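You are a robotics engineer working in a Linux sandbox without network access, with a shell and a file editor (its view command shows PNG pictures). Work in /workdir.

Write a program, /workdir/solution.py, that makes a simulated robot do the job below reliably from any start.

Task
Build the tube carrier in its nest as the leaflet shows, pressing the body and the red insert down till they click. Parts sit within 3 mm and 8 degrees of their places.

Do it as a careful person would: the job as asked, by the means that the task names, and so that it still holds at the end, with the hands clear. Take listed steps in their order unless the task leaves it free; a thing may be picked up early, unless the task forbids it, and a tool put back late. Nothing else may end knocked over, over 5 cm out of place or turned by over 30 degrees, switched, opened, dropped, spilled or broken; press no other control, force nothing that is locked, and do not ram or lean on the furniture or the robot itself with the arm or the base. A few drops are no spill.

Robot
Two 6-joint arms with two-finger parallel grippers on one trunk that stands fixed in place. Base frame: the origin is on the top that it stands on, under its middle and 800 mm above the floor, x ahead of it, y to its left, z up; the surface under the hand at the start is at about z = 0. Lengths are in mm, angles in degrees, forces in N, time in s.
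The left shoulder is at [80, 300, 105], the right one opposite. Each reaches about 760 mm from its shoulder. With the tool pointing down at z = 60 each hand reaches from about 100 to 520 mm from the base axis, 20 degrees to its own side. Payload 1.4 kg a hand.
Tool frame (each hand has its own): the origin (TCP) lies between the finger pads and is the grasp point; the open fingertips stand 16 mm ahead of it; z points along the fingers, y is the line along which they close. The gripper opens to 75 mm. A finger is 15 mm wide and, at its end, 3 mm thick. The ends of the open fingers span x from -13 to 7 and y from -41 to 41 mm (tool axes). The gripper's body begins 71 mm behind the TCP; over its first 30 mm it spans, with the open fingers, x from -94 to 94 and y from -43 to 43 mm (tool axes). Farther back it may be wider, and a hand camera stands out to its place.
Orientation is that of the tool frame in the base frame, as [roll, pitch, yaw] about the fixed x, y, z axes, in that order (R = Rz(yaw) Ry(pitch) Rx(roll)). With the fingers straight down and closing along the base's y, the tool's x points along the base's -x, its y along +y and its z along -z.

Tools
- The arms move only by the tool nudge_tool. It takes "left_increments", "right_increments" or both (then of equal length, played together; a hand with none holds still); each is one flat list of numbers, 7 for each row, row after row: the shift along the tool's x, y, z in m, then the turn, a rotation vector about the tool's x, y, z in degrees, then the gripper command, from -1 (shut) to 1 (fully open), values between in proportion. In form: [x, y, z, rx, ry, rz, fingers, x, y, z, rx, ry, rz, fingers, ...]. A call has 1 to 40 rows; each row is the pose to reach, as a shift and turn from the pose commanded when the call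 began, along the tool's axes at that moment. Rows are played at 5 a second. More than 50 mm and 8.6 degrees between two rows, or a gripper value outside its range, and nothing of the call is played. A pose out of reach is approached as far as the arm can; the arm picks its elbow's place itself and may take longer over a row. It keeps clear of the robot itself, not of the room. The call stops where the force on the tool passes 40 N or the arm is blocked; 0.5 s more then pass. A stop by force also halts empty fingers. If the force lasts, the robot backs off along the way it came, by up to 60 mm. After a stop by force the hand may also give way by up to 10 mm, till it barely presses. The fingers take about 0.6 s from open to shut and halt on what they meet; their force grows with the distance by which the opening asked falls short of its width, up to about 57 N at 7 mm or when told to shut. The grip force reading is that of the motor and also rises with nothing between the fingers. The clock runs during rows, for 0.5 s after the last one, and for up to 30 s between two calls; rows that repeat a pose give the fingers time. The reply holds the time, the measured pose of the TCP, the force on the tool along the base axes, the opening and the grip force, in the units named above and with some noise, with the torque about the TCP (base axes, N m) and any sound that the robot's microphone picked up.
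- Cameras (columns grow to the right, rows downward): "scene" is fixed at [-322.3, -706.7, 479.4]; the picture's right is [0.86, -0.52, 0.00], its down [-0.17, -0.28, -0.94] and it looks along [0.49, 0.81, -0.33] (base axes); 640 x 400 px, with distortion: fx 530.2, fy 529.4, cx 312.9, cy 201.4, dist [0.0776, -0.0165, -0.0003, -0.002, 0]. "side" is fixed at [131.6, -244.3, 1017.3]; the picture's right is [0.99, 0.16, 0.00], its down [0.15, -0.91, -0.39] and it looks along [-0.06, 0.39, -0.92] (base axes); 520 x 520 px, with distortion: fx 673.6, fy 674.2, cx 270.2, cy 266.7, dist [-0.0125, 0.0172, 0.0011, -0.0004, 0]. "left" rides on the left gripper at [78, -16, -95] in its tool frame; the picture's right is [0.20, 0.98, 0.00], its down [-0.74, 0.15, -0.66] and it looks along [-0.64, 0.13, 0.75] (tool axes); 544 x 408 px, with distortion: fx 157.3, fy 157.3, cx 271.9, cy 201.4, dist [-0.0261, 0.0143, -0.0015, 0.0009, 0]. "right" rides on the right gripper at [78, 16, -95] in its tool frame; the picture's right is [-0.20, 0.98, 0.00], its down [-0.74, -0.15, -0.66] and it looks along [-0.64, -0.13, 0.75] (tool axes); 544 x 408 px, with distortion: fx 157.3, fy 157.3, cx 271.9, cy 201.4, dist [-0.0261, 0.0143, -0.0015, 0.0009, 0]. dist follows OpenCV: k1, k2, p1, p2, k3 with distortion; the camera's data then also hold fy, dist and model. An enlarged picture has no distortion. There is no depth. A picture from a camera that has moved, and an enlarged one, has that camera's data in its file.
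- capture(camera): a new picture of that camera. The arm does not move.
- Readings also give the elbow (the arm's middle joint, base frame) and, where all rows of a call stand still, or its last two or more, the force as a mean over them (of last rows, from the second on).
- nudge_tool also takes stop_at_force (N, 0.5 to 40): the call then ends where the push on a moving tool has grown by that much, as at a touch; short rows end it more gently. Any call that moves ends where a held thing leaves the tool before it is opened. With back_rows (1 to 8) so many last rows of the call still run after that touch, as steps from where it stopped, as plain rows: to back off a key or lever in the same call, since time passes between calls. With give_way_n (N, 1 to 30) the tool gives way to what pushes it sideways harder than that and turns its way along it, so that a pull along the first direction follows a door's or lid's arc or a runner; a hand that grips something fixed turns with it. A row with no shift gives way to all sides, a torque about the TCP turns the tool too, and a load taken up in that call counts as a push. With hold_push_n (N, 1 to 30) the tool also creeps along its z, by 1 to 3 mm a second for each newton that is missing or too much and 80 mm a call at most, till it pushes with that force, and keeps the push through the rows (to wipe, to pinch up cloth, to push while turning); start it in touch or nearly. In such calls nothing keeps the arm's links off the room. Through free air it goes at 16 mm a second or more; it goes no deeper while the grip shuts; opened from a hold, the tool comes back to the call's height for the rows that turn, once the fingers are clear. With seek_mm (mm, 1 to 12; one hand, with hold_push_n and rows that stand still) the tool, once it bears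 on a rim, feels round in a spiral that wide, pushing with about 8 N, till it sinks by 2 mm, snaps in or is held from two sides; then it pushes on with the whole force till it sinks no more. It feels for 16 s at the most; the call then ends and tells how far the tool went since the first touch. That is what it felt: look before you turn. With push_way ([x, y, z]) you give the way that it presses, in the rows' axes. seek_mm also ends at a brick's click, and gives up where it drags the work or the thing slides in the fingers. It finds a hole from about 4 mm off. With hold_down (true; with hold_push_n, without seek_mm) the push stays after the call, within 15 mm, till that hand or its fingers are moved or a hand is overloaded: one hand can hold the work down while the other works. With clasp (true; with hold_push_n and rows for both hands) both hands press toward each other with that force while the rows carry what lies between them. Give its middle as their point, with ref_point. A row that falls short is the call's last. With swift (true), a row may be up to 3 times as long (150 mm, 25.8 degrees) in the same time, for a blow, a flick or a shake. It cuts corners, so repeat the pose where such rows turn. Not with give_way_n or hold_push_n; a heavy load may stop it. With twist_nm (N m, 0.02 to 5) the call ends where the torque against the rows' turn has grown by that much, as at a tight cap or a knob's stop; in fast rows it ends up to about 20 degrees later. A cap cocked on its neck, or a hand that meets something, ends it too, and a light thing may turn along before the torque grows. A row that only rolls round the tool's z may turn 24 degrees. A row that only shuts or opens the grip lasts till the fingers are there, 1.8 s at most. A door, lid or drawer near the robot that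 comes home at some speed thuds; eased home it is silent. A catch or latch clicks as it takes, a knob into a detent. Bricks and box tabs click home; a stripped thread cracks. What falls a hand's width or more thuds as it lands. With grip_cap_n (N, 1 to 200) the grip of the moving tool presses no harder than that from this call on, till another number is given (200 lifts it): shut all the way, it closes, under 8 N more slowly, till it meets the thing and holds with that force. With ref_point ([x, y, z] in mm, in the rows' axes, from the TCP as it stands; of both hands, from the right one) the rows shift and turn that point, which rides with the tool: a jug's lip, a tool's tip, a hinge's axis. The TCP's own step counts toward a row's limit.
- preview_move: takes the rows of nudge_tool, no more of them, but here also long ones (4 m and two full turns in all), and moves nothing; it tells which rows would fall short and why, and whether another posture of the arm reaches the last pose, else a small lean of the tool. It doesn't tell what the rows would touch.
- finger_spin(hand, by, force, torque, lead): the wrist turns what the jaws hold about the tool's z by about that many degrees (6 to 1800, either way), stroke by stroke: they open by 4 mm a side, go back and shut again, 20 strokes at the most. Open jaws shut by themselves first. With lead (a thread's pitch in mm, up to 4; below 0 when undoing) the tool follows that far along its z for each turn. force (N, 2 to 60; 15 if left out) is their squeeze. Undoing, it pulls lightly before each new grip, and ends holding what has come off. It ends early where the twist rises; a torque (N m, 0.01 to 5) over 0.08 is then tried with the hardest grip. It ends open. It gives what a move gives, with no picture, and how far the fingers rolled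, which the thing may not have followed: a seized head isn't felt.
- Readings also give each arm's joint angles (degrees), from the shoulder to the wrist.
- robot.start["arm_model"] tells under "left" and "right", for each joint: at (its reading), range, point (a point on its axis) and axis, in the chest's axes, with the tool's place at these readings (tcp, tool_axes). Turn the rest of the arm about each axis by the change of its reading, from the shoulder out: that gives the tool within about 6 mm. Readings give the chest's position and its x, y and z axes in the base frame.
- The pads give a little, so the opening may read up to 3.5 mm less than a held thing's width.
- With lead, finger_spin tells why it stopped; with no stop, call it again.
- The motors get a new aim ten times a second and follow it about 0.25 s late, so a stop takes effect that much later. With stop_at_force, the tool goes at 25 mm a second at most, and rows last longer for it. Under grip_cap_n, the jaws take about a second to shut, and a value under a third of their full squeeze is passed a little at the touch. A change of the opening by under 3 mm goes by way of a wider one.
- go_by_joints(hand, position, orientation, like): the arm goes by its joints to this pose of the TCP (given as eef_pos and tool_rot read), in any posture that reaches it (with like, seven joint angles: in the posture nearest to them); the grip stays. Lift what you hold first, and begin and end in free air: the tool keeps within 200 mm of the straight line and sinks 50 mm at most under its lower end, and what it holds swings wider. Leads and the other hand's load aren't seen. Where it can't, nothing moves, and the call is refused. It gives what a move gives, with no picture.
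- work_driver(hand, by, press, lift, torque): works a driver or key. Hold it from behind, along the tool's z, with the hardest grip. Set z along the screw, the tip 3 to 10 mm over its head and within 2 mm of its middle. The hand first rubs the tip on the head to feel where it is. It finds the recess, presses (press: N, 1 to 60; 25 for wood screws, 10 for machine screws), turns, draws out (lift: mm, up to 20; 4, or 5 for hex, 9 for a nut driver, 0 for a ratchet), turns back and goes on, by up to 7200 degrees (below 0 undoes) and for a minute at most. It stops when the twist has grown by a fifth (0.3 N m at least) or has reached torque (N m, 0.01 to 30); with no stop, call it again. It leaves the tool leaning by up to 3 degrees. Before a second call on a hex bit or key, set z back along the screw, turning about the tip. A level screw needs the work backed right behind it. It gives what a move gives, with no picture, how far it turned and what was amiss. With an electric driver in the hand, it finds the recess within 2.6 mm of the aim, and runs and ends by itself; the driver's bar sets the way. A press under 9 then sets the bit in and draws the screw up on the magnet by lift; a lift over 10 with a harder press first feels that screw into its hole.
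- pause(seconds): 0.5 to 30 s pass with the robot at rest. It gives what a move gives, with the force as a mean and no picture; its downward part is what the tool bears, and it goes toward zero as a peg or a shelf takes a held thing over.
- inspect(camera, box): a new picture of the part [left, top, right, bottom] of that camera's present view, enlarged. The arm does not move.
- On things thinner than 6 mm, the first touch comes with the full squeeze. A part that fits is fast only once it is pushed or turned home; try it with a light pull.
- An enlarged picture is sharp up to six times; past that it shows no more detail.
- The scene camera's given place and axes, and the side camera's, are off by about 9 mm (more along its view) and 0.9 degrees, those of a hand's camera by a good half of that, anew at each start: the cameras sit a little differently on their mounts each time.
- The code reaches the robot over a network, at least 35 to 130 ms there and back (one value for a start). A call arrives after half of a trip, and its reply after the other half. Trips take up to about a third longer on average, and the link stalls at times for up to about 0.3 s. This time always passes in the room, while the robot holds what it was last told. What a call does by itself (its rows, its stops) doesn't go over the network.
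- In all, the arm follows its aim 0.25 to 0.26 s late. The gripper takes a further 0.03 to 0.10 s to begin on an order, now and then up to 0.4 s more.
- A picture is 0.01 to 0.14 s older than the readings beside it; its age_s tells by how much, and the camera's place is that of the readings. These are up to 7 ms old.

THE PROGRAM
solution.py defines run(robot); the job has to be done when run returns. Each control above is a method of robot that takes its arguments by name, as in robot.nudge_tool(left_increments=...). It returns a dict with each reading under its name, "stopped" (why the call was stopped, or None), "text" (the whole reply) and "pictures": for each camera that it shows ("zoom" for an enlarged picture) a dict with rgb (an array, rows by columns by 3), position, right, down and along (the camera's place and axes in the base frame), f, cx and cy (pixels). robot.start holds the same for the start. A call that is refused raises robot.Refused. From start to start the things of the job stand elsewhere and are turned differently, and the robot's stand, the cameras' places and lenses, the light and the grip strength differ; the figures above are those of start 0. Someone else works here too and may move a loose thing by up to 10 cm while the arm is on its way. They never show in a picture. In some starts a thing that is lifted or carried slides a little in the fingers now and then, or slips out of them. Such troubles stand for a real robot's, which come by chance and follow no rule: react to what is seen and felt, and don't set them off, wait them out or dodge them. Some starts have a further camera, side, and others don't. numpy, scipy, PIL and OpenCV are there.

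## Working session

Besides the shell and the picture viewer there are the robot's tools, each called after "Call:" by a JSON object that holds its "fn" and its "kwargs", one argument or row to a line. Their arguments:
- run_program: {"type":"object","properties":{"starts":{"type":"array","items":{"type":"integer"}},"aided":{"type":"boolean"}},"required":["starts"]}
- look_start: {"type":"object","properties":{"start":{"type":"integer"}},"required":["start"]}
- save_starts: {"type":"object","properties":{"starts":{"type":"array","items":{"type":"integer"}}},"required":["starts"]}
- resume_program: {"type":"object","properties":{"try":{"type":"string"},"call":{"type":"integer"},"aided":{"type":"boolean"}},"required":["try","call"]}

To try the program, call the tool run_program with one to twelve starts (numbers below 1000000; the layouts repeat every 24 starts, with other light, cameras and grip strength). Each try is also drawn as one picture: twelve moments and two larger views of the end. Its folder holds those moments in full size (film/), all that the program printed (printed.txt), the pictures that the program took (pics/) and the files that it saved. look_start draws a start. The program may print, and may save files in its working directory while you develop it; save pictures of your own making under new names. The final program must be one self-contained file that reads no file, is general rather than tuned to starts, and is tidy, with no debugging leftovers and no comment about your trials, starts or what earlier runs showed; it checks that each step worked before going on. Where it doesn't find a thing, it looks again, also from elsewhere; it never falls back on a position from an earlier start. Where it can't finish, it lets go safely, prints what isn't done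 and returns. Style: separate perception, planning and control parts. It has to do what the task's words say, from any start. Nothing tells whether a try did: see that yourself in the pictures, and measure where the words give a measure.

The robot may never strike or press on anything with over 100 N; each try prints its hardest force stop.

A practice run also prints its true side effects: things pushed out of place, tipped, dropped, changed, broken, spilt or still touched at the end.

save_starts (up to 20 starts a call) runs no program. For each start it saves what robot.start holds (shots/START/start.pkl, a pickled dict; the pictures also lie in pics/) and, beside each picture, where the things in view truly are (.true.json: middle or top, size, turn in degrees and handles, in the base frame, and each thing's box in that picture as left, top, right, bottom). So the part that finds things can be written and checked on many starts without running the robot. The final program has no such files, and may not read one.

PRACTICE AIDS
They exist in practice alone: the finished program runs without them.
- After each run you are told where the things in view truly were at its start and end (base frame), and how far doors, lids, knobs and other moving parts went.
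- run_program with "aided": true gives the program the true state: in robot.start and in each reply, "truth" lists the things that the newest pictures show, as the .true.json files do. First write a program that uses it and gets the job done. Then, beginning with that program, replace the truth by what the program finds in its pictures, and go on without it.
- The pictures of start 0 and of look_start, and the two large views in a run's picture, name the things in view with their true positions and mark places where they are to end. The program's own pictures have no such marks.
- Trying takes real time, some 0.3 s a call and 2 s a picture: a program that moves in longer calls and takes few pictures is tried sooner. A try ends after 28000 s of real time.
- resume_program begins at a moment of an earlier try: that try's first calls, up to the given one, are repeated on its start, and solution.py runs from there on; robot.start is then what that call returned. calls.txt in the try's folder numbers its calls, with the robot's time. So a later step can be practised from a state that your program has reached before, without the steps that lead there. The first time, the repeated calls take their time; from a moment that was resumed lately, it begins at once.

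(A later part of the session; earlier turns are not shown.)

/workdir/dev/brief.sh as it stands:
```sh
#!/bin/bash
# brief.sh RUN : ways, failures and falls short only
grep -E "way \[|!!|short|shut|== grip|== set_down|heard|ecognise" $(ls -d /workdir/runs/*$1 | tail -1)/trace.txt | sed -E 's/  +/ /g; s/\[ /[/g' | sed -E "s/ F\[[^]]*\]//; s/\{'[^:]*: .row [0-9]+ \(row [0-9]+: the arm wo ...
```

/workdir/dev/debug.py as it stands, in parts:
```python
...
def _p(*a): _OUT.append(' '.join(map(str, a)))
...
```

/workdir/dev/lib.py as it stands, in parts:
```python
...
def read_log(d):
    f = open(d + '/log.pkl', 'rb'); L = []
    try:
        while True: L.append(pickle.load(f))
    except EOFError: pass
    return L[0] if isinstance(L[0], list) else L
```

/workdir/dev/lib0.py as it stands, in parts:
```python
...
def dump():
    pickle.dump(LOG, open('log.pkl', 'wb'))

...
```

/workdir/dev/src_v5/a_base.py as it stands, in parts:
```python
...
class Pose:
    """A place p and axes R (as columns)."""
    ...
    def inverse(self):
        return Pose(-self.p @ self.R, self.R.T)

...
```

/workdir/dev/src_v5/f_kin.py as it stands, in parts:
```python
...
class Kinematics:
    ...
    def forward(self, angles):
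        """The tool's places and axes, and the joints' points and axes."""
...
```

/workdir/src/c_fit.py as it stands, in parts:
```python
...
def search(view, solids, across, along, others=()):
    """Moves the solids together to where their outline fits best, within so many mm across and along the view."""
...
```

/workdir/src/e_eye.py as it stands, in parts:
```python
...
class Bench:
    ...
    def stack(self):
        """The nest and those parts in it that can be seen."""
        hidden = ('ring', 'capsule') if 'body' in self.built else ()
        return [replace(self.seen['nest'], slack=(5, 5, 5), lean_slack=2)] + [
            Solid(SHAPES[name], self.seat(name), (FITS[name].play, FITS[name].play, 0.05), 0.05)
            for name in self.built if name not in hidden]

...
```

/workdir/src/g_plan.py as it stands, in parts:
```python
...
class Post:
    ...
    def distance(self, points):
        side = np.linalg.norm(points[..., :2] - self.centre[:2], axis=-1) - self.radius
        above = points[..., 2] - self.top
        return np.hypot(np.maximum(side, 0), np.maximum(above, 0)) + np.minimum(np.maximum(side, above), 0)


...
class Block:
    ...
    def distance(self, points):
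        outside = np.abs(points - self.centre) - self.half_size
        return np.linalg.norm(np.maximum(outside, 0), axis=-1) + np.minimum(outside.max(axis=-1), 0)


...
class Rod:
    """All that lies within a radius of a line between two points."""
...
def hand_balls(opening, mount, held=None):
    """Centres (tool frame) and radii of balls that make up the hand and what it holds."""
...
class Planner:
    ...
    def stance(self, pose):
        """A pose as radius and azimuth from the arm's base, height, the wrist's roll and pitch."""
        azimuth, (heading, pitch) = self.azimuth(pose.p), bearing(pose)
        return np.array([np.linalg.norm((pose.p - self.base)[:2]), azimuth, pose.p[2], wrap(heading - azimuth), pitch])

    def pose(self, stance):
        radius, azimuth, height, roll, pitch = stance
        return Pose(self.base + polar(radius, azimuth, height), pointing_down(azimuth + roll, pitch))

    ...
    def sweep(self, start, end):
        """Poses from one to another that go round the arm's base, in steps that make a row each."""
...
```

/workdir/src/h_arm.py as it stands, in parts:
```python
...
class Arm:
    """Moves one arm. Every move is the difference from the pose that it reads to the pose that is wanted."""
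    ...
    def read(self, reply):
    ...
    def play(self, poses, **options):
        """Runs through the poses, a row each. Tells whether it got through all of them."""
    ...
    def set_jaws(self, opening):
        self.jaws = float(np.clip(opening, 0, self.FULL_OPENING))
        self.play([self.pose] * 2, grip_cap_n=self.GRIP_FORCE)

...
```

```bash
cd /workdir; cat src/i_job.py
```

```text
# ======================================================================================================
# The job
# ======================================================================================================

class Builder:
    """Carries out the leaflet's steps, and checks each one."""
    ATTEMPTS = 15
    LEAST_CLEARANCE = -2

    def __init__(self, robot):
        self.arm, self.idle = Arm(robot, 'left'), Arm(robot, 'right')
        self.mishaps = (Failure, robot.Refused)
        self.bench = Bench()
        self.shunned = []
        self.done = []

    def obstacles(self, apart=None):
        return obstacles_on(self.bench, apart) + self.idle.planner.body(self.idle.angles)

    def go(self, pose):
        if not self.arm.travel(pose, self.obstacles()):
            self.shunned.append(pose)
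            raise Failure('the way is blocked')

    # ---- finding things

    def lookouts(self):
        """Opens the fingers and takes the hand to one clear lookout after another."""
        arm = self.arm
        for lookout in arm.planner.lookouts():
            arm.jaws = arm.FULL_OPENING
            obstacles = self.obstacles()
            if arm.planner.clearance([lookout], arm.jaws, obstacles)[0] > 12 and arm.travel(lookout, obstacles):
                yield lookout

    def survey(self, wanted):
        """Looks from where the hand is, then from the lookouts, till the wanted things are found."""
        eye, bench, lookouts = self.arm.eye, self.bench, self.lookouts()

        def missing():
            return [name for name in wanted if name not in bench.seen]

        while missing():
            eye.calibrate()
            view = eye.wide()
            bench.leaflet = bench.leaflet or find_leaflet(view, self.arm.kinematics.base)
            bench.look_for(eye, missing(), view)
            for name in missing():
                if bench.upset and name in FITS:
                    bench.look_for_fallen(eye, name, view)
            if missing() and next(lookouts, None) is None:
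                return

    def find(self, name):
        """Looks for a thing till it is found. Failing that, the hand ends over the nest, where it may have fallen."""
        self.survey([name])
        if name not in self.bench.seen:
            if name in FITS:
                self.go(self.way_to_seat(end_hold(SHAPES[name], 0)).hover)
            raise Failure(f'cannot find the {name}')

    # ---- choosing ways

    def best(self, ways):
        return max(ways, key=self.merit)

    def merit(self, way):
        """An approach that is like one that has failed counts less."""
        return way.merit - 6 * sum(distance < 40 and angle < 25 for distance, angle in map(way.hover.gap, self.shunned))

    def best_allowed(self, ways):
        """The best way down that the robot itself finds clear of its body; failing that the best, marked down."""
        arm, ranked = self.arm, sorted(ways, key=self.merit, reverse=True)
        if ranked[0].opening < arm.jaws:
            arm.set_jaws(ranked[0].opening)
        allowed = (way for way in ranked[:12]
                   if arm.allows(arm.planner.sweep(arm.pose, way.hover) + last_stretch(way.pose)))
        return next(allowed, replace(ranked[0], merit=ranked[0].merit - 20))

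    def way_to_seat(self, hold):
        fit, seat = FITS[hold.shape.name], self.bench.seat(hold.shape.name)
        lift = fit.mouth - fit.seat + 22
        return self.best(self.arm.planner.end_approaches(hold, seat, GRIP_ROOMS[0], self.obstacles('nest'), lift))

    def ways_to_standing(self, part, room):
        """Approaches to an upright part, rated by the room both to pick it up and to put it in."""
        planner, ways = self.arm.planner, []
        for pitch in planner.PITCHES:
            hold = end_hold(part.shape, pitch)
            onward = self.way_to_seat(hold)
            ways += [replace(way, merit=min(way.merit, onward.merit) + 0.1 * way.merit)
                     for way in planner.end_approaches(hold, part.pose, room, self.obstacles(part.shape.name))]
            if self.merit(self.best(ways)) > 12:
                break
        return ways

    def ways_to_part(self, name):
        """The approaches to a loose part that have room enough."""
        part, ways = self.bench.seen[name], []
        for room in GRIP_ROOMS:
            if part.pose.axis[2] > 0.9:
                found = self.ways_to_standing(part, room)
            else:
                found = self.arm.planner.side_approaches(part, room, self.obstacles(name))
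            ways += [way for way in found if way.clearance > self.LEAST_CLEARANCE]
            if ways and self.best(ways).clearance > 5:
                break
        return ways

    # ---- steering by sight

    def line_up(self, hold, target, above, measure, within):
        """Steps down toward a point so far above a target, looking after each step, till the hold is close over it.
        The measure gives the target anew; so does this method."""
        for gap, doubt in ((20, 8), (7, 5), (4.5, 3), (3.5, 3), (2.5, 3), (2.5, 3), (2.5, 3)):
            self.arm.bring(hold(), target.shifted((above + gap) * upward(target)), turning=gap > 5)
            target = measure(doubt)
            if gap < 5 and off_line((self.arm.pose @ hold()).p - target.p, upward(target)) < within:
                break
        return target

    # ---- picking up

    def hover(self, way):
        self.arm.jaws = way.opening
        self.go(way.hover)

    def get_over(self, name):
        """Brings the open hand over a loose part, and gives the approach that suits what it sees from there."""
        arm, bench = self.arm, self.bench
        for tolerance in (3, 6, 12, 24):
            self.find(name)
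            if not (ways := self.ways_to_part(name)):
                del bench.seen[name]
                raise Failure(f'there is no room to grip the {name}')
            way = self.best_allowed(ways)
            self.hover(way)
            bench.refresh(arm.eye, name)
            ways = self.ways_to_part(name) if name in bench.seen else []
            close = [way for way in ways if max(arm.pose.gap(way.hover)) < 40]
            if not close:
                self.shunned.append(way.hover)
            elif self.merit(way := self.best_allowed(close)) > self.merit(self.best_allowed(ways)) - tolerance:
                self.hover(way)
                return way
        raise Failure(f'cannot get over the {name}')

    def measure_part(self, name, doubt):
        pose = self.bench.measure_part(self.arm.eye, name, doubt)
        if pose is None:
            raise Failure(f'the {name} has moved')
        return pose

    def lower_by_sight(self, name, hold, target):
        """Lowers a hold onto its part. Tells whether it got there without meeting anything."""
        arm = self.arm
        for _ in range(3):
            if not arm.feel(target.p - (arm.pose @ hold).p):
                return np.linalg.norm(self.measure_part(name, 3).p - (arm.pose @ hold).p) < 3.5
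            arm.bring(hold, target, turning=False)
            target = self.measure_part(name, 3)
            if np.all(np.abs(arm.pose.inner(target.p) - hold.p) < (1.5, 2, 1)):
                break
        return True

    def lower_by_touch(self, name, hold, lift):
        """Feels for the table beside a low part, corrects by it what sight says, and ends so far over it."""
        arm = self.arm
        arm.feel(self.bench.seen[name].pose.p - (arm.pose @ hold).p - 12 * Z)
        arm.ease()
        level = arm.pose.outer(Fingers.CORNERS)[:, 2].min()
        arm.shift(lift * Z)
        self.measure_part(name, 3)
        arm.shift((self.bench.settle(arm.eye, name, level).p - (arm.pose @ hold).p) * (1, 1, 0))

    def grip(self, way):
        """Lowers the open fingers round a part, and shuts them on it."""
        arm, hold, name = self.arm, way.hold.pose, way.hold.shape.name
        part = self.bench.seen[name]
        tips = min((way.pose.outer(Fingers.CORNERS) - part.footing) @ upward(part.pose))
        measure = partial(self.measure_part, name)
        target = self.line_up(lambda: hold, measure(15), 2 * part.extent[1] - tips, measure, 1.5)
        if tips < 5:
            self.lower_by_touch(name, hold, 1.5)
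        elif not self.lower_by_sight(name, hold, target):
            if tips > 7:
                raise Failure(f'the fingers met something at the {name}')
            arm.ease()
            self.lower_by_touch(name, hold, 5)
        if not arm.shut_on(moved([self.bench.seen[name]], arm.pose.inverse())[0]):
            raise Failure(f'the fingers missed the {name}')

    def pick(self, name):
        """Grips a part and lifts it, unless it only needs pressing."""
        arm = self.arm
        way = self.get_over(name)
        self.shunned.append(way.hover)
        self.grip(way)
        self.shunned.pop()
        part = self.bench.seen.pop(name)
        if not self.bench.is_on_catch(part):
            arm.shift(20 * upward(part.pose))
            arm.eye.look([], 6)
            arm.rise()

    def set_down(self):
        """Puts the part in the fingers on a free place on the table, as upright as the hand can lean."""
        arm = self.arm
        self.go(self.best(arm.planner.free_places(arm.held, arm.pose, self.obstacles())).hover)
        arm.shift((25 - arm.load()[0].footing[2]) * Z)
        arm.feel(-55 * Z)
        part = arm.load()[0]
        arm.let_go()
        arm.rise()
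        self.bench.seen[part.shape.name] = Solid(part.shape, Pose(part.footing))

    def fetch(self, name):
        """Gets a part into the fingers the right way up. One that has fallen over is turned upright stage by stage."""
        for _ in range(6):
            if not self.arm.held:
                self.pick(name)
            if abs(upright_pitch(self.arm.held)) < 33:
                return
            self.set_down()
        raise Failure(f'cannot turn the {name} upright')

    # ---- putting in

    def measure_seat(self, name, doubt):
        if not any(self.bench.measure_stack(self.arm.eye, within) for within in (doubt, 2 * doubt + 10)):
            raise Failure('the nest is not as expected')
        return self.bench.seat(name)

    def put_in(self, name):
        """Brings the part in the fingers into its host, as far as it goes without force or as the fingers allow."""
        arm, fit = self.arm, FITS[name]
        mouth, seat = fit.mouth - fit.seat, self.measure_seat(name, 25)
        for _ in range(4):
            seat = self.line_up(lambda: arm.held.pose, seat, mouth, partial(self.measure_seat, name), 0.8)
            for _ in range(3):
                rest = max(fit.catch, fit.rim - fit.seat + 1 - fingertips_over(arm.held))
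                free = arm.feel(seat.outer((rest - 1) * Z) - arm.load()[0].pose.p)
                seat = self.measure_seat(name, 3)
                height = seat.inner(arm.load()[0].pose.p)[2]
                if height < rest + 1.5 or not free:
                    break
            if height < rest + 2.5:
                return
            arm.ease()
            arm.shift((mouth + 12 - height) * seat.axis)
        raise Failure(f'the {name} does not go in')

    def click_in(self, name):
        """Presses a part down till it clicks. If a catch is still open, it presses the part under it too, if that has
        one: it may have popped out, and takes again only under the fingers."""
        arm, fit = self.arm, FITS[name]
        up = self.bench.seat(name).axis
        if not arm.press(-up, fit.clicks) and FITS[fit.host].clicks:
            host, seat = SHAPES[fit.host], self.bench.seat(fit.host)
            arm.let_go(2 * host.radius)
            arm.feel((host.height - 10 - seat.inner(arm.pose.outer(Fingers.CORNERS))[:, 2].min()) * up)
            if arm.shut_on(Solid(host, arm.pose.inverse() @ seat)):
                arm.press(-up, fit.clicks)

    def place(self, name):
        """Puts the part in the fingers in, presses it home if it has a catch, and lets it go."""
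        arm, fit = self.arm, FITS[name]
        if not self.bench.is_on_catch(arm.load()[0]):
            way = self.way_to_seat(arm.held)
            self.go(way.hover)
            self.shunned.append(way.hover)
            self.put_in(name)
            self.shunned.pop()
        if fit.clicks and fingertips_over(arm.held) > fit.rim - fit.seat + 0.5:
            self.click_in(name)
        arm.let_go()
        arm.shift(30 * self.bench.seat(name).axis)

    def sits(self, name):
        """Whether a part that left the fingers over the nest is in its place. One with a catch has to have clicked."""
        arm, bench = self.arm, self.bench
        if arm.held or 'nest' not in bench.seen or level_distance(arm.pose.p, bench.seen['nest'].pose.p) > 60:
            return False
        possible = arm.catches >= FITS[name].clicks
        seated = possible and bench.check_seat(arm.eye, name)
        arm.rise()
        return seated or possible and bench.check_seat(arm.eye, name)

    # ---- the whole

    def recover(self):
        """Frees the hand after a step has gone wrong."""
        arm = self.arm
        arm.ease()
        if not arm.held and arm.jaws < arm.opening + 6:
            arm.set_jaws(max(arm.opening, arm.width) + 12)
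        arm.rise()

    def add(self, name):
        """Tries till a part sits in its place."""
        trouble = None
        for attempt in range(self.ATTEMPTS):
            try:
                if attempt:
                    self.bench.upset = True
                    self.recover()
                    if self.sits(name):
                        return
                    if self.arm.held and attempt % 3 == 2:
                        self.set_down()
                self.find('nest')
                self.fetch(name)
                self.place(name)
                if self.sits(name):
                    return
                raise Failure(f'the {name} does not sit in its place')
            except self.mishaps as mishap:
                trouble = mishap
        raise Failure(trouble)

    def build(self):
        self.survey(('nest', *ORDER))
        for name in ORDER:
            self.add(name)
            self.done.append(name)

    def withdraw(self):
        """Sets down what the hand still holds, and takes it away from the nest."""
        self.recover()
        if self.arm.held:
            self.set_down()
        for lookout in self.lookouts():
            if not self.bench.neighbours(lookout.p, 80, None):
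                return


def run(robot):
    builder = Builder(robot)
    try:
        builder.build()
    except builder.mishaps as mishap:
        print(f'Not put in: {", ".join(ORDER[len(builder.done):])} ({mishap}).')
    try:
        builder.withdraw()
    except builder.mishaps as mishap:
        print(f'The hand is not clear: {mishap}.')
```

```bash
cd /workdir; cat dev/lib.py | head -40; cat dev/resume65.py; cat > dev/an61.py <<'EOF'
exec(open('/workdir/dev/lib.py').read())
L=read_log('/workdir/runs/045_start85')
class R: pass
r=R(); r.start=L[0][2]; r.Refused=Exception
arm=Arm(r,'left'); pl=arm.planner
for i in range(70,95):
    name,args,rep=L[i][:3]
    if name=='preview_move':
        rows=np.reshape(args['left_increments'],(-1,7))
        last=arm.pose@Pose(rows[-1,:3]*1000,Rotation.from_rotvec(rows[-1,3:6],degrees=True).as_matrix())
        print(i,name,len(rows),pl.stance(last).round(1),rep['text'][:260])
    elif 'left_eef_pos' in rep:
        arm.read(rep); print(i,name,pl.stance(arm.pose).round(1),arm.angles.round(1))
EOF
python dev/an61.py
```

```text
import glob, pickle, sys, time
for _f in sorted(glob.glob('/workdir/src/*.py')):
    exec(compile(open(_f).read(), _f, 'exec'))
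np.set_printoptions(precision=2, suppress=True, linewidth=200)
def load(s):
    return pickle.load(open(glob.glob(f'/workdir/runs/0[01][09]_start{s}/log.pkl')[0],'rb'))
def reading(r, side='left'):
    return Pose(r[side+'_eef_pos'], Rotation.from_euler('xyz', r[side+'_tool_rot'], degrees=True).as_matrix())
def given(pic):
    return Pose(pic['position'], np.array([pic['right'], pic['down'], pic['along']]).T)
def draw(view, solids, others=(), size=400, gamma=.8):
    pts=[]; 
    for s in solids:
        P,T=s.outline(view,[o for o in (*solids,*others) if o is not s])
        if len(P)==0: continue
        uv=view.project(P); off,cl=find_edges(view,uv,view.normals(P,T),2); pts.append((uv,off,cl))
    uv,off,cl=(np.concatenate(x) for x in zip(*pts))
    lo=uv.min(0); hi=uv.max(0); mid=(lo+hi)/2; half=(hi-lo).max()/2*1.15+4; k=size/2/half
    M=np.array([[k,0,size/2-k*mid[0]],[0,k,size/2-k*mid[1]]])
    im=cv2.warpAffine((255*(view.rgb[:,:,::-1]/255)**gamma).astype('uint8'),M,(size,size),flags=cv2.INTER_CUBIC)
    for p,o,w in zip(uv,off,cl):
        q=M@np.r_[p,1]
        cv2.circle(im,(int(q[0]*16),int(q[1]*16)),14,(0,255,0) if w>.3 and abs(o)<1 else (0,255,255),-1,cv2.LINE_AA,4)
    return im
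def label(im,t):
    cv2.putText(im,t,(3,14),0,.45,(0,0,0),3); cv2.putText(im,t,(3,14),0,.45,(255,255,255),1); return im
def sheet(ims,n,path='/workdir/dev/a.png'):
    ims=list(ims)+[np.zeros_like(ims[0])]*(-len(ims)%n)
    cv2.imwrite(path,np.vstack([np.hstack(ims[i:i+n]) for i in range(0,len(ims),n)]))
def wide_view(pic, hand, mount, opening=75):
    v=View(pic,hand@mount); f=Fingers(opening)
    for side in (-1,1): v.cover(hand.outer(f.surface(side)))
    v.cover(hand.outer([(x,y,z) for x in (-94,7) for y in (-45,45) for z in (-62,-101)]))
    return v
def survey_views(s):
    mounts={s:Pose(*m) for s,m in pickle.load(open('/workdir/dev/mounts.pkl','rb')).items()}
    L=load(s); st=L[0][2]
    views=[wide_view(st['pictures']['left'],reading(st),mounts[s])]
    for n,k,r in L:
        if n=='nudge_tool': hand=reading(r)
_first = pickle.load(open('/workdir/shots/65/start.pkl', 'rb'))
def _run_from(robot):
    now = robot.robot.pause(seconds=0.5)
    robot.start = _first
    b = Builder(robot); b.arm.read(now); b.arm.jaws = 75
    b.arm.rise(); b.arm.set_jaws(75)
    b.survey(('body', 'insert'))
    b.bench.seen.pop('foot', None); b.bench.seen.pop('ring', None)
    b.bench.seen.setdefault('nest', Solid(SHAPES['nest'], Pose((183, 49, 6))))
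    b.bench.built = {'foot': np.zeros(2), 'ring': np.zeros(2)}
    b.bench.upset = True
    b.add('capsule')
run = _run_from
71 nudge_tool [276.8 -63.6 106.    1.5  -0.6] [64.  11.4 96.5 72.7 91.1  1.9]
72 nudge_tool [277.  -63.5 107.7   1.4  -0.2] [64.  11.  96.5 72.8 91.1  1.9]
73 preview_move 10 [126.1 -92.1  24.   19.6 -10.7] left hand would fall short: row 8, 9, 10 (row 8: the arm would meet the robot's body; short by 14.0 mm and 0.0 degrees; another posture of the arm reaches the last pose)
74 preview_move 10 [125.9 -91.9  24.1  29.4 -10.6] left hand would fall short: row 8, 9, 10 (row 8: the arm would meet the robot's body; short by 16.0 mm and 0.0 degrees; no clear posture reaches the last pose from here; it does with the tool turned by [13.0, 7.0, 0.0] degrees about the base axes)
75 preview_move 10 [125.5 -91.7  24.1  39.2 -10.4] left hand would fall short: row 8, 9, 10 (row 8: the arm would meet the robot's body; short by 16.0 mm and 0.0 degrees; no clear posture reaches the last pose from here)
76 preview_move 7 [126.1 -92.1 105.   19.6 -10.7] every row is in reach
77 nudge_tool [128.4 -91.7 105.6  19.  -10.5] [ 85.5 -12.5 122.9  80.1  88.6  12.8]
81 preview_move 4 [125.7 -91.2  27.8  19.9  -9.1] left hand would fall short: row 2, 3, 4 (row 2: the arm would meet the robot's body; short by 11.0 mm and 0.0 degrees; no clear posture reaches the last pose from here; it does with the tool turned by [13.0, 27.0, 4.0] degrees about the base axes)
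82 preview_move 5 [125.5 -91.   27.8  29.6  -8.9] left hand would fall short: row 3, 4, 5 (row 3: the arm would meet the robot's body; short by 12.0 mm and 0.0 degrees; no clear posture reaches the last pose from here)
83 preview_move 5 [125.9 -91.5  27.8  10.2  -9.4] left hand would fall short: row 3, 4, 5 (row 3: the arm would meet the robot's body; short by 9.0 mm and 0.0 degrees; another posture of the arm reaches the last pose)
84 preview_move 7 [127.2 -90.   27.9  38.7 -18.7] left hand would fall short: row 5, 6, 7 (row 5: the arm would meet the robot's body; short by 13.0 mm and 0.0 degrees; no clear posture reaches the last pose from here)
85 preview_move 4 [125.7 -91.2  27.8  19.9  -9.1] left hand would fall short: row 2, 3, 4 (row 2: the arm would meet the robot's body; short by 11.0 mm and 0.0 degrees; no clear posture reaches the last pose from here; it does with the tool turned by [13.0, 27.0, 4.0] degrees about the base axes)
86 preview_move 5 [125.5 -91.   27.8  29.6  -8.9] left hand would fall short: row 3, 4, 5 (row 3: the arm would meet the robot's body; short by 12.0 mm and 0.0 degrees; no clear posture reaches the last pose from here)
87 preview_move 5 [125.9 -91.5  27.8  10.2  -9.4] left hand would fall short: row 3, 4, 5 (row 3: the arm would meet the robot's body; short by 9.0 mm and 0.0 degrees; another posture of the arm reaches the last pose)
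88 preview_move 7 [127.2 -90.   27.9  38.7 -18.7] left hand would fall short: row 5, 6, 7 (row 5: the arm would meet the robot's body; short by 13.0 mm and 0.0 degrees; no clear posture reaches the last pose from here)
89 preview_move 1 [125.7 -91.2 105.   19.9  -9.1] every row is in reach
90 nudge_tool [124.9 -91.9 105.5  20.6  -9.5] [ 85.4 -14.3 123.9  79.8  88.7  14. ]
92 nudge_tool [124.5 -91.9  74.5  20.6  -9.3] [ 85.2 -13.4 130.3  72.3  88.7  14. ]
93 nudge_tool [124.3 -91.9  74.6  20.6  -9.3] [ 85.2 -13.4 130.3  72.4  88.7  14. ]
94 nudge_tool [124.3 -91.9  74.5  20.6  -9.3] [ 85.2 -13.4 130.3  72.4  88.7  14. ]
```

```bash
cd /workdir; grep -A3 -E "^jaws (20|50) z (20|60|105) az (0|-90)" runs/044_start2/trace.txt | cut -c1-110; python dev/an59.py; dev/brief.sh 042_start85 | head -14
```

```text
jaws 20 z 20 az 0
  pitch   0   125   100   100    95   130   160   160   120    85   100   105   105   120
  pitch -15   125   100    90    95   125   135   130    95    65    80    95   105   120
  pitch -30   135    90    80   100   105   105    95    80    55    60    80   100   125
--
jaws 20 z 20 az -90
  pitch   0   145   135   135   135   130   155   155   120   130   135   135   135   145
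  pitch -15   145  path  path  path  path  path  path   115   120   130   135   135   145
  pitch -30  path  path  path  path  path  path  path   110   120   120   130   140   155
jaws 20 z 60 az 0
  pitch   0   115    95    95    95   120   145   140    80    85    95    95   100   115
  pitch -15   115    95    90    80   105   110   105    65    75    85    90   100   115
  pitch -30   110    90    85    80    90    90    85    60    65    75    85   100   115
--
jaws 20 z 60 az -90
  pitch   0   130   125   125   125   120   140   140   120   120   125   125   125   130
  pitch -15   130  path  path  path  path   135   120   120   125   125   120   125   130
  pitch -30  path  path  path  path  path  path  path   125   130   125   125   125   140
jaws 20 z 105 az 0
  pitch   0   90*    80    75    80    80    95    90    75    80    80    80    80   90*
  pitch -15    95   75*    70    75    80    80    75    80    80    75    75    80   100
  pitch -30   100   80*   75*   75*   80*  path  path  path    80    75   75*   80*   105
--
jaws 20 z 105 az -90
  pitch   0   90*    80    75    80    75    90    90    75    80    80    80    80   90*
  pitch -15    95   75*  path  path  path    80    75    75    80    75    70    80    95
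  pitch -30  path  path  path  path  path  path  path  path    80   75*    75   80*   105
--
jaws 50 z 20 az 0
  pitch   0   135   115   110   105   130   160   160   120    90   105   115   115   130
  pitch -15   135   110   105    95   125   135   130    95    65    90   105   110   135
  pitch -30   140   105    90   100   105   105    95    80    55    65    90   105   135
--
jaws 50 z 20 az -90
  pitch   0   165   150   150   145   130   155   155   120   130   145   150   150   165
  pitch -15   165  path  path  path  path  path  path  path   125   140   150   155   165
  pitch -30  path  path  path  path  path  path  path  path   120   135   145   155  path
jaws 50 z 60 az 0
  pitch   0   130   115   110   105   120   145   140    80    90   105   115   115   130
  pitch -15   135   110   105    95   105   110   105    65    80    95   105   110   135
  pitch -30   130   105   100    85    90    90    85    60    70    85   100   110   130
--
jaws 50 z 60 az -90
  pitch   0   140   140   140   135   130   140   140   120   130   135   140   140   140
  pitch -15   145  path  path  path  path   135  path   125   135   140   140   140   145
  pitch -30  path  path  path  path  path  path  path   125   135   140   140   140   155
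jaws 50 z 105 az 0
  pitch   0   105    95    95    95    85    95    90    75    85    95    95   100   105
  pitch -15   115    95    90    90    90    80    75    80    90    90    90    95   115
  pitch -30   120   100    90    90    90  path  path  path    90    90    90    95   125
--
jaws 50 z 105 az -90
  pitch   0   105    95    90    90    85    90    90    75    85    95    95    95   105
  pitch -15   110    90  path  path  path    80    75    75    85    90    90    95   115
  pitch -30  path  path  path  path  path  path  path  path    90    90    85    95   125
box finger 143 [-9.2 -4.7  1.   9.4 13.2]
box palm 3 [-7.9 -7.9 -7.8  0.2  2.2]
shoulder finger 270 [-6.2 -1.2  2.2  5.   6.7]
shoulder palm 38 [-7.3 -3.5 -0.2  3.6  5.7]
shoulder camera 40 [-6.8 -6.8  1.3  8.4  9.4]
upper camera 98 [-10.5  -7.4  -2.6   7.1  14.8]
by roll 0 0
   -120 16 [-5.  1.  6.]
   -100 14 [-5. -1.  7.]
   -80 14 [-7. -1. 10.]
   -60 14 [-4. -0.  9.]
   -40 5 [-3.  6.  7.]
   20 10 [-6.  5. 10.]
   40 17 [-7.  5. 13.]
   60 15 [-9.  5. 12.]
   80 12 [ 2.  5. 10.]
   100 12 [-1.  2.  7.]
   120 14 [-5. -1.  6.]
by roll 1 0
   -120 20 [-2.  1.  4.]
   -100 21 [-3.  2.  5.]
   -80 24 [-6.  1.  5.]
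   -60 22 [-2.  3.  5.]
   -40 10 [0. 3. 6.]
   20 12 [0. 5. 6.]
   40 32 [-6.  3.  6.]
   60 36 [-6.  3.  5.]
   80 36 [-6.  3.  6.]
   100 31 [-3.  2.  7.]
   120 26 [-6.  2.  4.]
 way [201.1 -36.8 105. -49.8 -2. ] clear 20 merit 14 open 53
 way [203.7 -35.7 105. -49.7 -0.9] clear 25 merit 16 open 53
== grip #28 t27
 shut True op 36.0 want 37.0 upright pitch 0
#74 !! get_over: there is no room to grip the ring
 #79 recognise ring sup 0.80 axis [-2.8 -6.4 7.1] mid [191.1 67.6 7. ] ev 8 no
 #80 recognise ring sup 0.73 axis [-3.3 -6. 7.3] mid [107.4 77.3 -7.2] ev 8 OK
 way [225. -77.4 105. -41. 22. ] clear 6 merit 3 open 40
 #86 recognise ring sup 0.04 axis [-9.9 1.3 -0. ] mid [122.3 74.1 -16.6] ev -9 no
 way [128.5 -92.9 105. 9.7 -10. ] clear -2 merit -5 open 61
 #93 recognise ring sup 0.69 axis [-0.3 -0. 10. ] mid [57.9 177.5 12.3] ev 18 OK
 way [125.6 -90.9 105. 10.3 -9.9] clear -0 merit -3 open 61
== grip #99 t119
 shut True op 22.6 want 23.7 upright pitch -11
```

```bash
cd /workdir; ls -d runs/*_start13 runs/*_start37 runs/*_start61 runs/*_start85; for t in $(ls -d runs/0[23]*_start13 runs/0[23]*_start37 runs/*_start61); do echo "--- $t"; [ -f $t/trace.txt ] && dev/brief.sh $(basename $t) | sed -n 4,12p | cut -c1-140; wc -l $t/calls.txt; done; diff <(sed -n '/def clearance/,/def rate/p' dev/src_v4/g_plan.py) <(sed -n '/def clearance/,/def rate/p' src/g_plan.py)
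```

```text
runs/010_start13
runs/020_start13
runs/021_start13
runs/022_start13
runs/023_start13
runs/025_start13
runs/025_start37
runs/026_start13
runs/027_start13
runs/027_start37
runs/036_start61
runs/042_start85
runs/045_start85
--- runs/020_start13
206 runs/020_start13/calls.txt
--- runs/021_start13
132 runs/021_start13/calls.txt
--- runs/022_start13
320 runs/022_start13/calls.txt
--- runs/023_start13
220 runs/023_start13/calls.txt
--- runs/025_start13
 shut True op 36.0 want 37.0 upright pitch -0
 way [125. -92.7 105. 9.9 -10.9] clear -1 merit -4 open 61
 way [125.6 -90.7 105. 10.2 -9.6] clear 1 merit -2 open 61
== grip #62 t89
 shut True op 22.9 want 23.7 upright pitch -11
 way [167.9 -108. 105. -49.7 -2.1] clear 19 merit 14 open 28
 way [173.6 -107.6 105. -59.6 -2.8] clear 23 merit 15 open 28
== grip #108 t138
#113 !! grip: the capsule has moved
132 runs/025_start13/calls.txt
--- runs/025_start37
 shut True op 35.7 want 37.0 upright pitch 0
 way [127.8 -91.2 105. 9.8 -9. ] clear 2 merit -1 open 61
 way [125.7 -91.2 105. 10. -9.4] clear 1 merit -2 open 61
== grip #69 t90
 shut True op 22.7 want 23.7 upright pitch -10
 #88 d[10.2 1. -58.3] g0 -> p[55.3 174.5 61.9] op22.7 BODY short by 4.0 mm
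 way [167.5 -108.4 105. -49.7 -1.5] clear 21 merit 15 open 28
 way [173.7 -107.7 105. -59.6 -2.3] clear 23 merit 15 open 28
== grip #116 t137
507 runs/025_start37/calls.txt
--- runs/026_start13
145 runs/026_start13/calls.txt
--- runs/027_start13
 shut True op 35.7 want 37.0 upright pitch 0
 way [125.8 -92.6 105. 9.9 -10.8] clear -0 merit -3 open 61
 way [125.6 -91.2 105. 10.1 -9.4] clear 1 merit -2 open 61
== grip #69 t81
 shut True op 22.7 want 23.7 upright pitch -10
 way [169.4 -108.4 105. -79.7 -1.5] clear 16 merit 13 open 28
 way [174. -106.9 105. -99.7 -0.5] clear 21 merit 14 open 28
== grip #129 t139
 shut True op 10.4 want 11.8 upright pitch -1
311 runs/027_start13/calls.txt
--- runs/027_start37
 shut True op 35.7 want 37.0 upright pitch -0
 way [127.5 -91.5 105. 10.3 -8.8] clear 2 merit -1 open 61
 way [125.7 -91.2 105. 10.2 -9.6] clear 1 merit -2 open 61
== grip #72 t79
 shut True op 23.0 want 23.7 upright pitch -11
 way [168.2 -108.2 105. -69.6 -2. ] clear 15 merit 13 open 28
 way [173.7 -107.3 105. -69.6 -1.9] clear 19 merit 14 open 28
== grip #136 t136
 shut True op 10.7 want 11.8 upright pitch 0
317 runs/027_start37/calls.txt
--- runs/036_start61
304 runs/036_start61/calls.txt
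9,10c9
<         own = [*(Post(self.base + (-10, y, 0), 58, 60) for y in (-65, 0, 65)),
<                Rod(shoulder - 25 * Z, shoulder, 42), Rod(shoulder, elbow, 32)]
---
>         own = [Block(self.base, (39, 103, 68)), Rod(shoulder - 25 * Z, shoulder, 42), Rod(shoulder, elbow, 32)]
12a12,17
> 
>     def above(self, pose, lift=0):
>         """The pose at travelling height over another, and at least so far over it. It keeps out from the shoulder."""
>         outward = (pose.p - self.base) * (1, 1, 0)
>         way_out = max(self.LEAST_RADIUS - np.linalg.norm(outward), 0) * unit(outward)
>         return pose.shifted(max(TRAVEL_HEIGHT - pose.p[2], lift) * Z + way_out)
```

```bash
cd /workdir; ls runs/045_start85; ls runs/045_start85/film; ls runs/045_start85/pics | head -30; cat dev/show.py
```

```text
calls.txt
film
film.png
fits.pkl
log.pkl
pics
printed.txt
solution.py
trace.txt
00_0s.png
01_18s.png
02_39s.png
03_59s.png
04_88s.png
05_108s.png
06_144s.png
07_173s.png
08_215s.png
09_258s.png
10_320s.png
11_377s.png
000_left.json
000_left.png
000_right.json
000_right.png
000_scene.json
000_scene.png
000_side.json
000_side.png
001_zoom.json
001_zoom.png
002_left.json
002_left.png
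003_zoom.json
003_zoom.png
006_left.json
006_left.png
007_zoom.json
007_zoom.png
009_zoom.json
009_zoom.png
012_left.json
012_left.png
013_zoom.json
013_zoom.png
014_zoom.json
014_zoom.png
018_left.json
018_left.png
019_zoom.json
019_zoom.png
# usage: show.py RUN n n n ...   -> dev/a.png with the fits drawn
exec(open('/workdir/dev/lib.py').read())
def run_dir(tag): return sorted(glob.glob('/workdir/runs/*%s' % tag))[-1]
def shots(tag):
    d = run_dir(tag); return read_log(d), pickle.load(open(d + '/fits.pkl', 'rb'))
def shot(L, F, n):
    p, R, ss, os = F[n]; pics = L[n][2]['pictures']
    v = View(pics.get('zoom') or next(iter(pics.values())), Pose(p, R))
    return v, [Solid(SHAPES[a], Pose(b, c), support=d) for a, b, c, d in ss], [Solid(Fingers(o), Pose(b, c)) for o, b, c in os]
def picture(v, solids, others, dots=True):
    im = (255 * (np.clip(v.rgb[:, :, ::-1], 0, 255) / 255) ** .8).astype('uint8').copy()
    for s in solids if dots else ():
        P, T = s.outline(v, [o for o in (*solids, *others) if o is not s])
        if len(P) == 0: continue
        uv = v.project(P); off, cl = find_edges(v, uv, v.normals(P, T), 2)
        for p, o, w in zip(uv, off, cl):
            cv2.circle(im, (int(p[0] * 16), int(p[1] * 16)), 14, (0, 255, 0) if w > .3 and abs(o) < 1 else (0, 255, 255), -1, cv2.LINE_AA, 4)
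    return cv2.resize(im, (544, 408))
if __name__ == '__main__' and 'show.py' in sys.argv[0]:
    ims = []
    for a in sys.argv[1:]:
        if 'start' in a: L, F = shots(a); tag = a; continue
        n = int(a); v, ss, os = shot(L, F, abs(n))
        ims.append(label(picture(v, ss, os, n > 0), '%s #%d ' % (tag, abs(n)) + ' '.join('%s %.2f' % (s.shape.name[:4], s.support) for s in ss)))
    sheet(ims, min(3, len(ims)) if len(ims) != 4 else 2)
```

```bash
cd /workdir; cp -r src dev/src_v6; cat dev/mk.sh; cat > dev/probe2.py <<'EOF'
def _run_probe(robot):
    import re
    raw = robot.robot
    arm = Arm(robot, 'left'); pl = arm.planner
    def edge(az, z, roll, pitch, r0=165, r1=75):
        poses = [pl.pose((r, az, z, roll, pitch)) for r in np.linspace(r0, r1, 31)]
        path = pl.sweep(arm.pose, poses[0]); path = path[::-1 - len(path) // 8][::-1]
        text = raw.preview_move(**arm.rows(arm.pose, path + poses))['text']
        m = re.search(r'short: row (\d+).*?short by ([\d.]+)', text)
        if not m: return '<75'
        k = int(m[1]) - len(path) - 1
        return 'path' if k < 0 else '%.0f%s' % (r0 - 3 * k + float(m[2]), '' if 'body' in text else '*')
    for az in (-90, -70):
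        arm.play(pl.sweep(arm.pose, pl.pose((165, az, 110, 20, 0))))
        for jaws in (20, 40, 61, 75):
            arm.set_jaws(jaws)
            for z in (28, 50, 70, 85):
                _p('jaws', jaws, 'z', z, 'az', az)
                for pitch in (0, -10, -20, -28):
                    _p('  pitch %3d' % pitch, ' '.join('%5s' % edge(az, z, roll, pitch) for roll in (-20, -10, 0, 10, 20, 30, 50, 90)))
run = _run_probe
EOF
dev/mk.sh dev/probe2.py
```

```text
#!/bin/bash
cd /workdir
if [ "$1" = final ]; then cat src/*.py > solution.py; else
 (cat src/*.py; echo; echo "_HOOKS = r'''"; cat dev/hooks.py $1; echo "'''"; cat dev/debug.py) > solution.py; fi
python -m py_compile solution.py && wc -l solution.py
1861 solution.py
```

Call:
{"fn": "run_program", "kwargs": {
  "starts": [13],
  "aided": true
}}

```text
start 13: the program ran to its end; ended at 167 s after 1034 calls; force stops 0; side effects: none; picture: runs/046_start13/film.png
truly, at the start (base frame, mm): ribbed carrier foot middle [221.0, 174.0, 9.0], turned 178.0 degrees; brass ballast ring middle [50.0, 174.0, 6.0], turned -54.0 degrees; blue chip capsule middle [0.0, 138.0, 6.0], turned 61.0 degrees; numbered carrier body middle [290.0, 19.0, 15.0], turned -60.0 degrees; red funnel insert middle [104.0, 75.0, 14.0], turned -82.0 degrees; carrier leaflet middle [387.0, 344.0, 133.0], turned -94.0 degrees; red plug middle [377.0, -327.0, 7.0], turned -90.0 degrees; red plug middle [377.0, -263.0, 7.0], turned -90.0 degrees; blue plug middle [377.0, -393.0, 7.0], turned -90.0 degrees; green plug middle [377.0, -197.0, 7.0], turned -90.0 degrees; red lead middle [250.0, -295.0, 3.0]; green plug middle [377.0, -133.0, 7.0], turned -90.0 degrees; green lead middle [250.0, -165.0, 3.0]
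truly, at the end (base frame, mm): ribbed carrier foot middle [221.0, 174.0, 9.0], turned 178.0 degrees; brass ballast ring middle [50.0, 174.0, 6.0], turned -54.0 degrees; blue chip capsule middle [0.0, 138.0, 6.0], turned 61.0 degrees; numbered carrier body middle [290.0, 19.0, 15.0], turned -60.0 degrees; red funnel insert middle [104.0, 75.0, 14.0], turned -82.0 degrees; red plug middle [377.0, -327.0, 7.0], turned -90.0 degrees; red plug middle [377.0, -263.0, 7.0], turned -90.0 degrees; blue plug middle [377.0, -393.0, 7.0], turned -90.0 degrees; green plug middle [377.0, -197.0, 7.0], turned -90.0 degrees; red lead middle [250.0, -295.0, 3.0]; green plug middle [377.0, -133.0, 7.0], turned -90.0 degrees; green lead middle [250.0, -165.0, 3.0]; carrier leaflet middle [393.0, 339.0, 133.0], turned -94.0 degrees

END calls 10 pics 0 t 148 real 704 cpu 39 mem 87
```

```bash
cd /workdir; cut -c1-80 runs/046_start13/trace.txt | head -82
```

```text
   #1 t4 l n16 d[ 232.2 -239.4   26.3] g75  -> p[ 61.8 134.2 110.2] F[ 0.5 -0.3 
      truth foot[221.0, 174.0, 9.0] ring[50.0, 174.0, 6.0] capsule[0.0, 138.0, 6
   #2 t6 l n2 d[0. 0. 0.] g20  -> p[ 60.8 135.3 110.5] F[ 0.1  0.8 -0.4] op20.1 
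      truth foot[221.0, 174.0, 9.0] ring[50.0, 174.0, 6.0] capsule[0.0, 138.0, 6
jaws 20 z 28 az -90
  pitch   0   161   164   161   142   125   129   135   139
  pitch -10   152   146   140   123   123   126   132   139
  pitch -20  path  path  path  path   123   125   129   139
  pitch -28  path  path  path  path   122   125   129   139
jaws 20 z 50 az -90
  pitch   0   153   158   152   129   125   127   131   131
  pitch -10   132   134   128   125   127   129   130   131
  pitch -20   166  path  path   127   129   131   132   131
  pitch -28  path  path  path   129   131   132   133   131
jaws 20 z 70 az -90
  pitch   0   137   143   135   122   124   126   129   127
  pitch -10   127   124   123   125   127   129   130   128
  pitch -20   157   126   125   126   129   130   132   128
  pitch -28  path  path  path   126   128   129   131   128
jaws 20 z 85 az -90
  pitch   0   119   125   118    88    80    84    89    92
  pitch -10   104   108   102    80   <75    80    85    89
  pitch -20   140    97    90   <75   <75    78    81    87
  pitch -28   165    90    84   <75   <75    78    79    86
   #3 t26 l n2 d[ 0. -0.  0.] g40  -> p[ 60.8 135.1 110.4] F[ 0.1  0.3 -0.3] op3
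      truth foot[221.0, 174.0, 9.0] ring[50.0, 174.0, 6.0] capsule[0.0, 138.0, 6
jaws 40 z 28 az -90
  pitch   0   161   165   161   142   125   130   142   149
  pitch -10   153   146   140   123   124   129   137   149
  pitch -20  path  path  path  path   123   128   136   150
  pitch -28  path  path  path  path   123   127   135   149
jaws 40 z 50 az -90
  pitch   0   154   158   152   129   125   129   137   142
  pitch -10   132   134   128   124   128   132   138   142
  pitch -20   166  path  path   126   130   134   140   142
  pitch -28  path  path  path   129   132   136   141   142
jaws 40 z 70 az -90
  pitch   0   136   142   135   121   125   129   136   138
  pitch -10   127   123   120   124   128   132   138   138
  pitch -20   157   125   121   126   129   133   139   138
  pitch -28  path  path  path   125   129   132   138   138
jaws 40 z 85 az -90
  pitch   0   118   124   118    89    80    85    95   102
  pitch -10   104   108   102    81    78    83    92   100
  pitch -20   140    97    91   <75   <75    81    89    98
  pitch -28   165    90  path   <75   <75    82    87    97
   #4 t46 l n2 d[0. 0. 0.] g61  -> p[ 60.8 135.1 110.4] F[-1.   0.3  0.2] op61.0
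      truth foot[221.0, 174.0, 9.0] ring[50.0, 174.0, 6.0] capsule[0.0, 138.0, 6
jaws 61 z 28 az -90
  pitch   0   161   165   161   142   123   130   147   160
  pitch -10   153   146  path  path   122   129   142   160
  pitch -20  path  path  path  path  path   128   141   159
  pitch -28  path  path  path  path  path   127   141   159
jaws 61 z 50 az -90
  pitch   0   154   158   152   129   123   130   143   152
  pitch -10   132   134   128   120   127   133   144   152
  pitch -20   166  path  path  path   130   136   146   152
  pitch -28  path  path  path  path   131   138   148   152
jaws 61 z 70 az -90
  pitch   0   136   142   135   117   124   130   142   148
  pitch -10   125   118   113   120   126   133   144   148
  pitch -20   157   120  path   122   128   135   146   149
  pitch -28  path  path  path  path   127   134   145   149
jaws 61 z 85 az -90
  pitch   0   118   124   118    89    79    86   101   112
  pitch -10   104   108   102    81   <75    84    97   111
  pitch -20   140    97    91   <75   <75    83    95   109
  pitch -28   165    90  path   165   <75    84    94   108
   #5 t66 l n2 d[0. 0. 0.] g75  -> p[ 60.9 135.  110.5] F[-0.4  0.   0.1] op74.9
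      truth foot[221.0, 174.0, 9.0] ring[50.0, 174.0, 6.0] capsule[0.0, 138.0, 6
jaws 75 z 28 az -90
  pitch   0   161   165   161   143   120   129   149  path
  pitch -10   154   146  path  path   119   128   145  path
  pitch -20  path  path  path  path  path   127   145  path
  pitch -28  path  path  path  path  path   127   144   166
jaws 75 z 50 az -90
  pitch   0   154   158   152   129   121   130   147   159
  pitch -10   132   134  path  path   124   133   148   159
  pitch -20   166  path  path  path   127   136   151   159
  pitch -28  path  path  path  path   129   138   152   159
jaws 75 z 70 az -90
  pitch   0   137   142   135   116   121   130   146   155
```

```bash
cd /workdir; cat > dev/an62.py <<'EOF'
exec(open('/workdir/dev/lib.py').read())
import re
from scipy.optimize import least_squares
def data(run, rolls, add):
    L=read_log('/workdir/runs/'+run)
    class R: pass
    r=R(); r.start=L[0][2]; r.Refused=Exception
    arm=Arm(r,'left'); pl=arm.planner; D=[]
    for l in open('/workdir/runs/%s/trace.txt'%run):
        m=re.match(r'jaws (\d+) z (\d+) az (-?\d+)',l)
        if m: jaws,z,az=map(int,m.groups())
        m=re.match(r'  pitch +(-?\d+) (.*)',l)
        if m:
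            for roll,v in zip(rolls,m[2].split()):
                if v.isdigit() and int(v)<163: D.append((int(v)+add,az,z,roll,int(m[1]),jaws))
    D=np.array(D,float); poses=[pl.pose(d[:5]) for d in D]
    ang,ok=arm.kinematics.inverse(poses,0); J=arm.kinematics.forward(ang)[2]
    print(run,len(D),'base',pl.base,'mount',arm.eye.mount.p, 'shoulder', J[0,1])
    return D,np.array([p.p-pl.base for p in poses]),np.array([p.R for p in poses]),J-pl.base,arm
a=data('044_start2',range(-120,121,20),2.5); b=data('046_start13',(-20,-10,0,10,20,30,50,90),0)
pickle.dump([x[:4] for x in (a,b)],open('/workdir/dev/probe4.pkl','wb'))
D,P,Rm,J=(np.concatenate([a[i],b[i]]) for i in range(4)); arm=b[4]
# which body is nearest in the present model
def rbox(c,cx,hx,hy,rc,top):
    o=np.stack([np.abs(c[...,0]-cx)-hx+rc,np.abs(c[...,1])-hy+rc],-1)
    side=np.linalg.norm(np.maximum(o,0),axis=-1)+np.minimum(o.max(-1),0)-rc
    ab=c[...,2]-top
    return np.hypot(np.maximum(side,0),np.maximum(ab,0))+np.minimum(np.maximum(side,ab),0)
C=[];
for d,p,R_ in zip(D,P,Rm):
    c,rad=hand_balls(d[5],arm.eye.mount); C.append(c@R_.T+p)
C=np.array(C); kind=np.where(rad==0,0,np.where(rad==21,2,1))
def model(x):
    cx,hx,hy,rc,top,rs,z0,ru,rcam,rpalm=x
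    r=rad+(kind==2)*rcam+(kind==1)*rpalm
    sh=J[:,1:2]; el=J[:,2:3]
    return np.array([rbox(C,cx,hx,hy,rc,top)-r,Rod(sh-z0*Z,sh,rs).distance(C)-r,Rod(sh,el,ru).distance(C)-r])
def res(x): return model(x).min(axis=(0,2))
for name,x0 in (('box',[0,39,103,1,68,42,25,32,0,0]),('round',[0,50,115,45,68,42,25,32,0,0])):
    print(name,np.percentile(res(x0),[0,5,50,95,100]).round(1))
    s=least_squares(res,x0,loss='soft_l1',f_scale=2); r=res(s.x); print(s.x.round(1),np.percentile(r,[0,5,50,95,100]).round(1))
    M=model(s.x); w=M.min(2).argmin(0); k=np.array([kind[M[w[i],i].argmin()] for i in range(len(D))])
    for i in range(3):
        for j in range(3):
            m=(w==i)&(k==j)
            if m.any(): print('   ',['base','shoulder','upper'][i],['finger','palm','camera'][j],m.sum(),np.percentile(r[m],[0,10,50,90,100]).round(1))
EOF
python dev/an62.py; grep -n "class Fingers" -A32 src/b_shapes.py
```

```text
044_start2 587 base [ 60.1 300.1   0. ] mount [ 77.69 -15.32 -93.65] shoulder [ 78.89 293.26 105.  ]
046_start13 880 base [ 59.9 299.9   0. ] mount [ 78.19 -16.95 -94.18] shoulder [ 58.42 279.94 105.  ]
box [-12.2  -6.2   1.6   9.6  31.6]
[    2.5    26.9   110.1 -2274.1    68.1    44.7    -2.6    28.9    -0.     -3.3] [-16.6  -5.8  -0.    7.1  31. ]
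    base finger 740 [-16.6  -4.3   0.3   4.3  31. ]
    base palm 2 [ 2.2  3.2  7.2 11.2 12.2]
    shoulder finger 301 [-6.1 -3.  -0.   3.  14.2]
    shoulder palm 35 [-6.7 -3.3 -0.3  2.7  4.1]
    shoulder camera 165 [-8.8 -6.5 -0.5  4.4 11.6]
    upper camera 224 [-5.8 -4.1 -0.2  6.8 10.3]
round [-23.2  -9.2  -2.4   5.8  26.2]
[ -0.8  41.5 111.6  35.4  68.4  44.6   4.4  27.3   1.4  -4.7] [-16.7  -6.    0.1   5.   29.6]
    base finger 791 [-16.7  -4.6   0.2   2.5  29.6]
    base palm 3 [-7.3 -6.5 -3.2  1.4  2.6]
    shoulder finger 281 [-5.9 -2.4  0.   2.6  4.5]
    shoulder palm 19 [-5.3 -4.1 -0.5  3.6  3.8]
    shoulder camera 161 [-9.3 -6.9 -0.5  4.3 11.4]
    upper camera 212 [-5.7 -3.9 -0.1  6.7  8. ]
58:class Fingers:
59-    """Both fingers in the tool frame, at a given opening."""
60-    TIP = 16.0
61-    CORNERS = np.array([(-4.5, 0, TIP), (7, 0, TIP)])
62-    STROKES = (((7, 3.3, 13), (7, 7.04, -8), 20), ((7, 11.03, -20), (7, 16.04, -32), 10),
63-               ((6.7, 1.3, 15.7), (6.7, 2.0, 15.7), 4), ((5, 0.16, 15.5), (-3, 0.16, 15.5), 8),
64-               ((-5.47, 0.16, 14), (-17.9, 0.16, 0), 16))
65-
66-    def __init__(self, opening):
67-        self.half, self.tint = opening / 2, None
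68-
69-    @staticmethod
70-    def section(back):
71-        """A finger's least x and its thickness, so far behind its tip."""
72-        least_x = np.maximum(-4.5 - np.maximum(0.9 * back, 1.5 * back - 28), -94)
73-        return least_x, 3.3 + np.maximum(0.18 * back, 0.42 * back - 6)
74-
75-    def contains(self, points):
76-        x, depth, back = points[..., 0], np.abs(points[..., 1]) - self.half, self.TIP - points[..., 2]
77-        least_x, thickness = self.section(back)
78-        return (back > -0.4) & (depth > -0.2) & (depth < thickness) & (x < 7.5) & (x > least_x)
79-
80-    def surface(self, side):
81-        """Points over both faces of one finger."""
82-        points = []
83-        for back in (0, 6, 13, 21, 30, 40, 51, 63, 75, 87):
84-            least_x, thickness = self.section(back)
85-            for x in np.linspace(least_x, 7, 3 + back // 15):
86-                points += [(x, side * (self.half + depth), self.TIP - back) for depth in (0, min(thickness, 28))]
87-        return np.array(points)
88-
89-    def edges(self, eye):
90-        points, tangents = [], []
```

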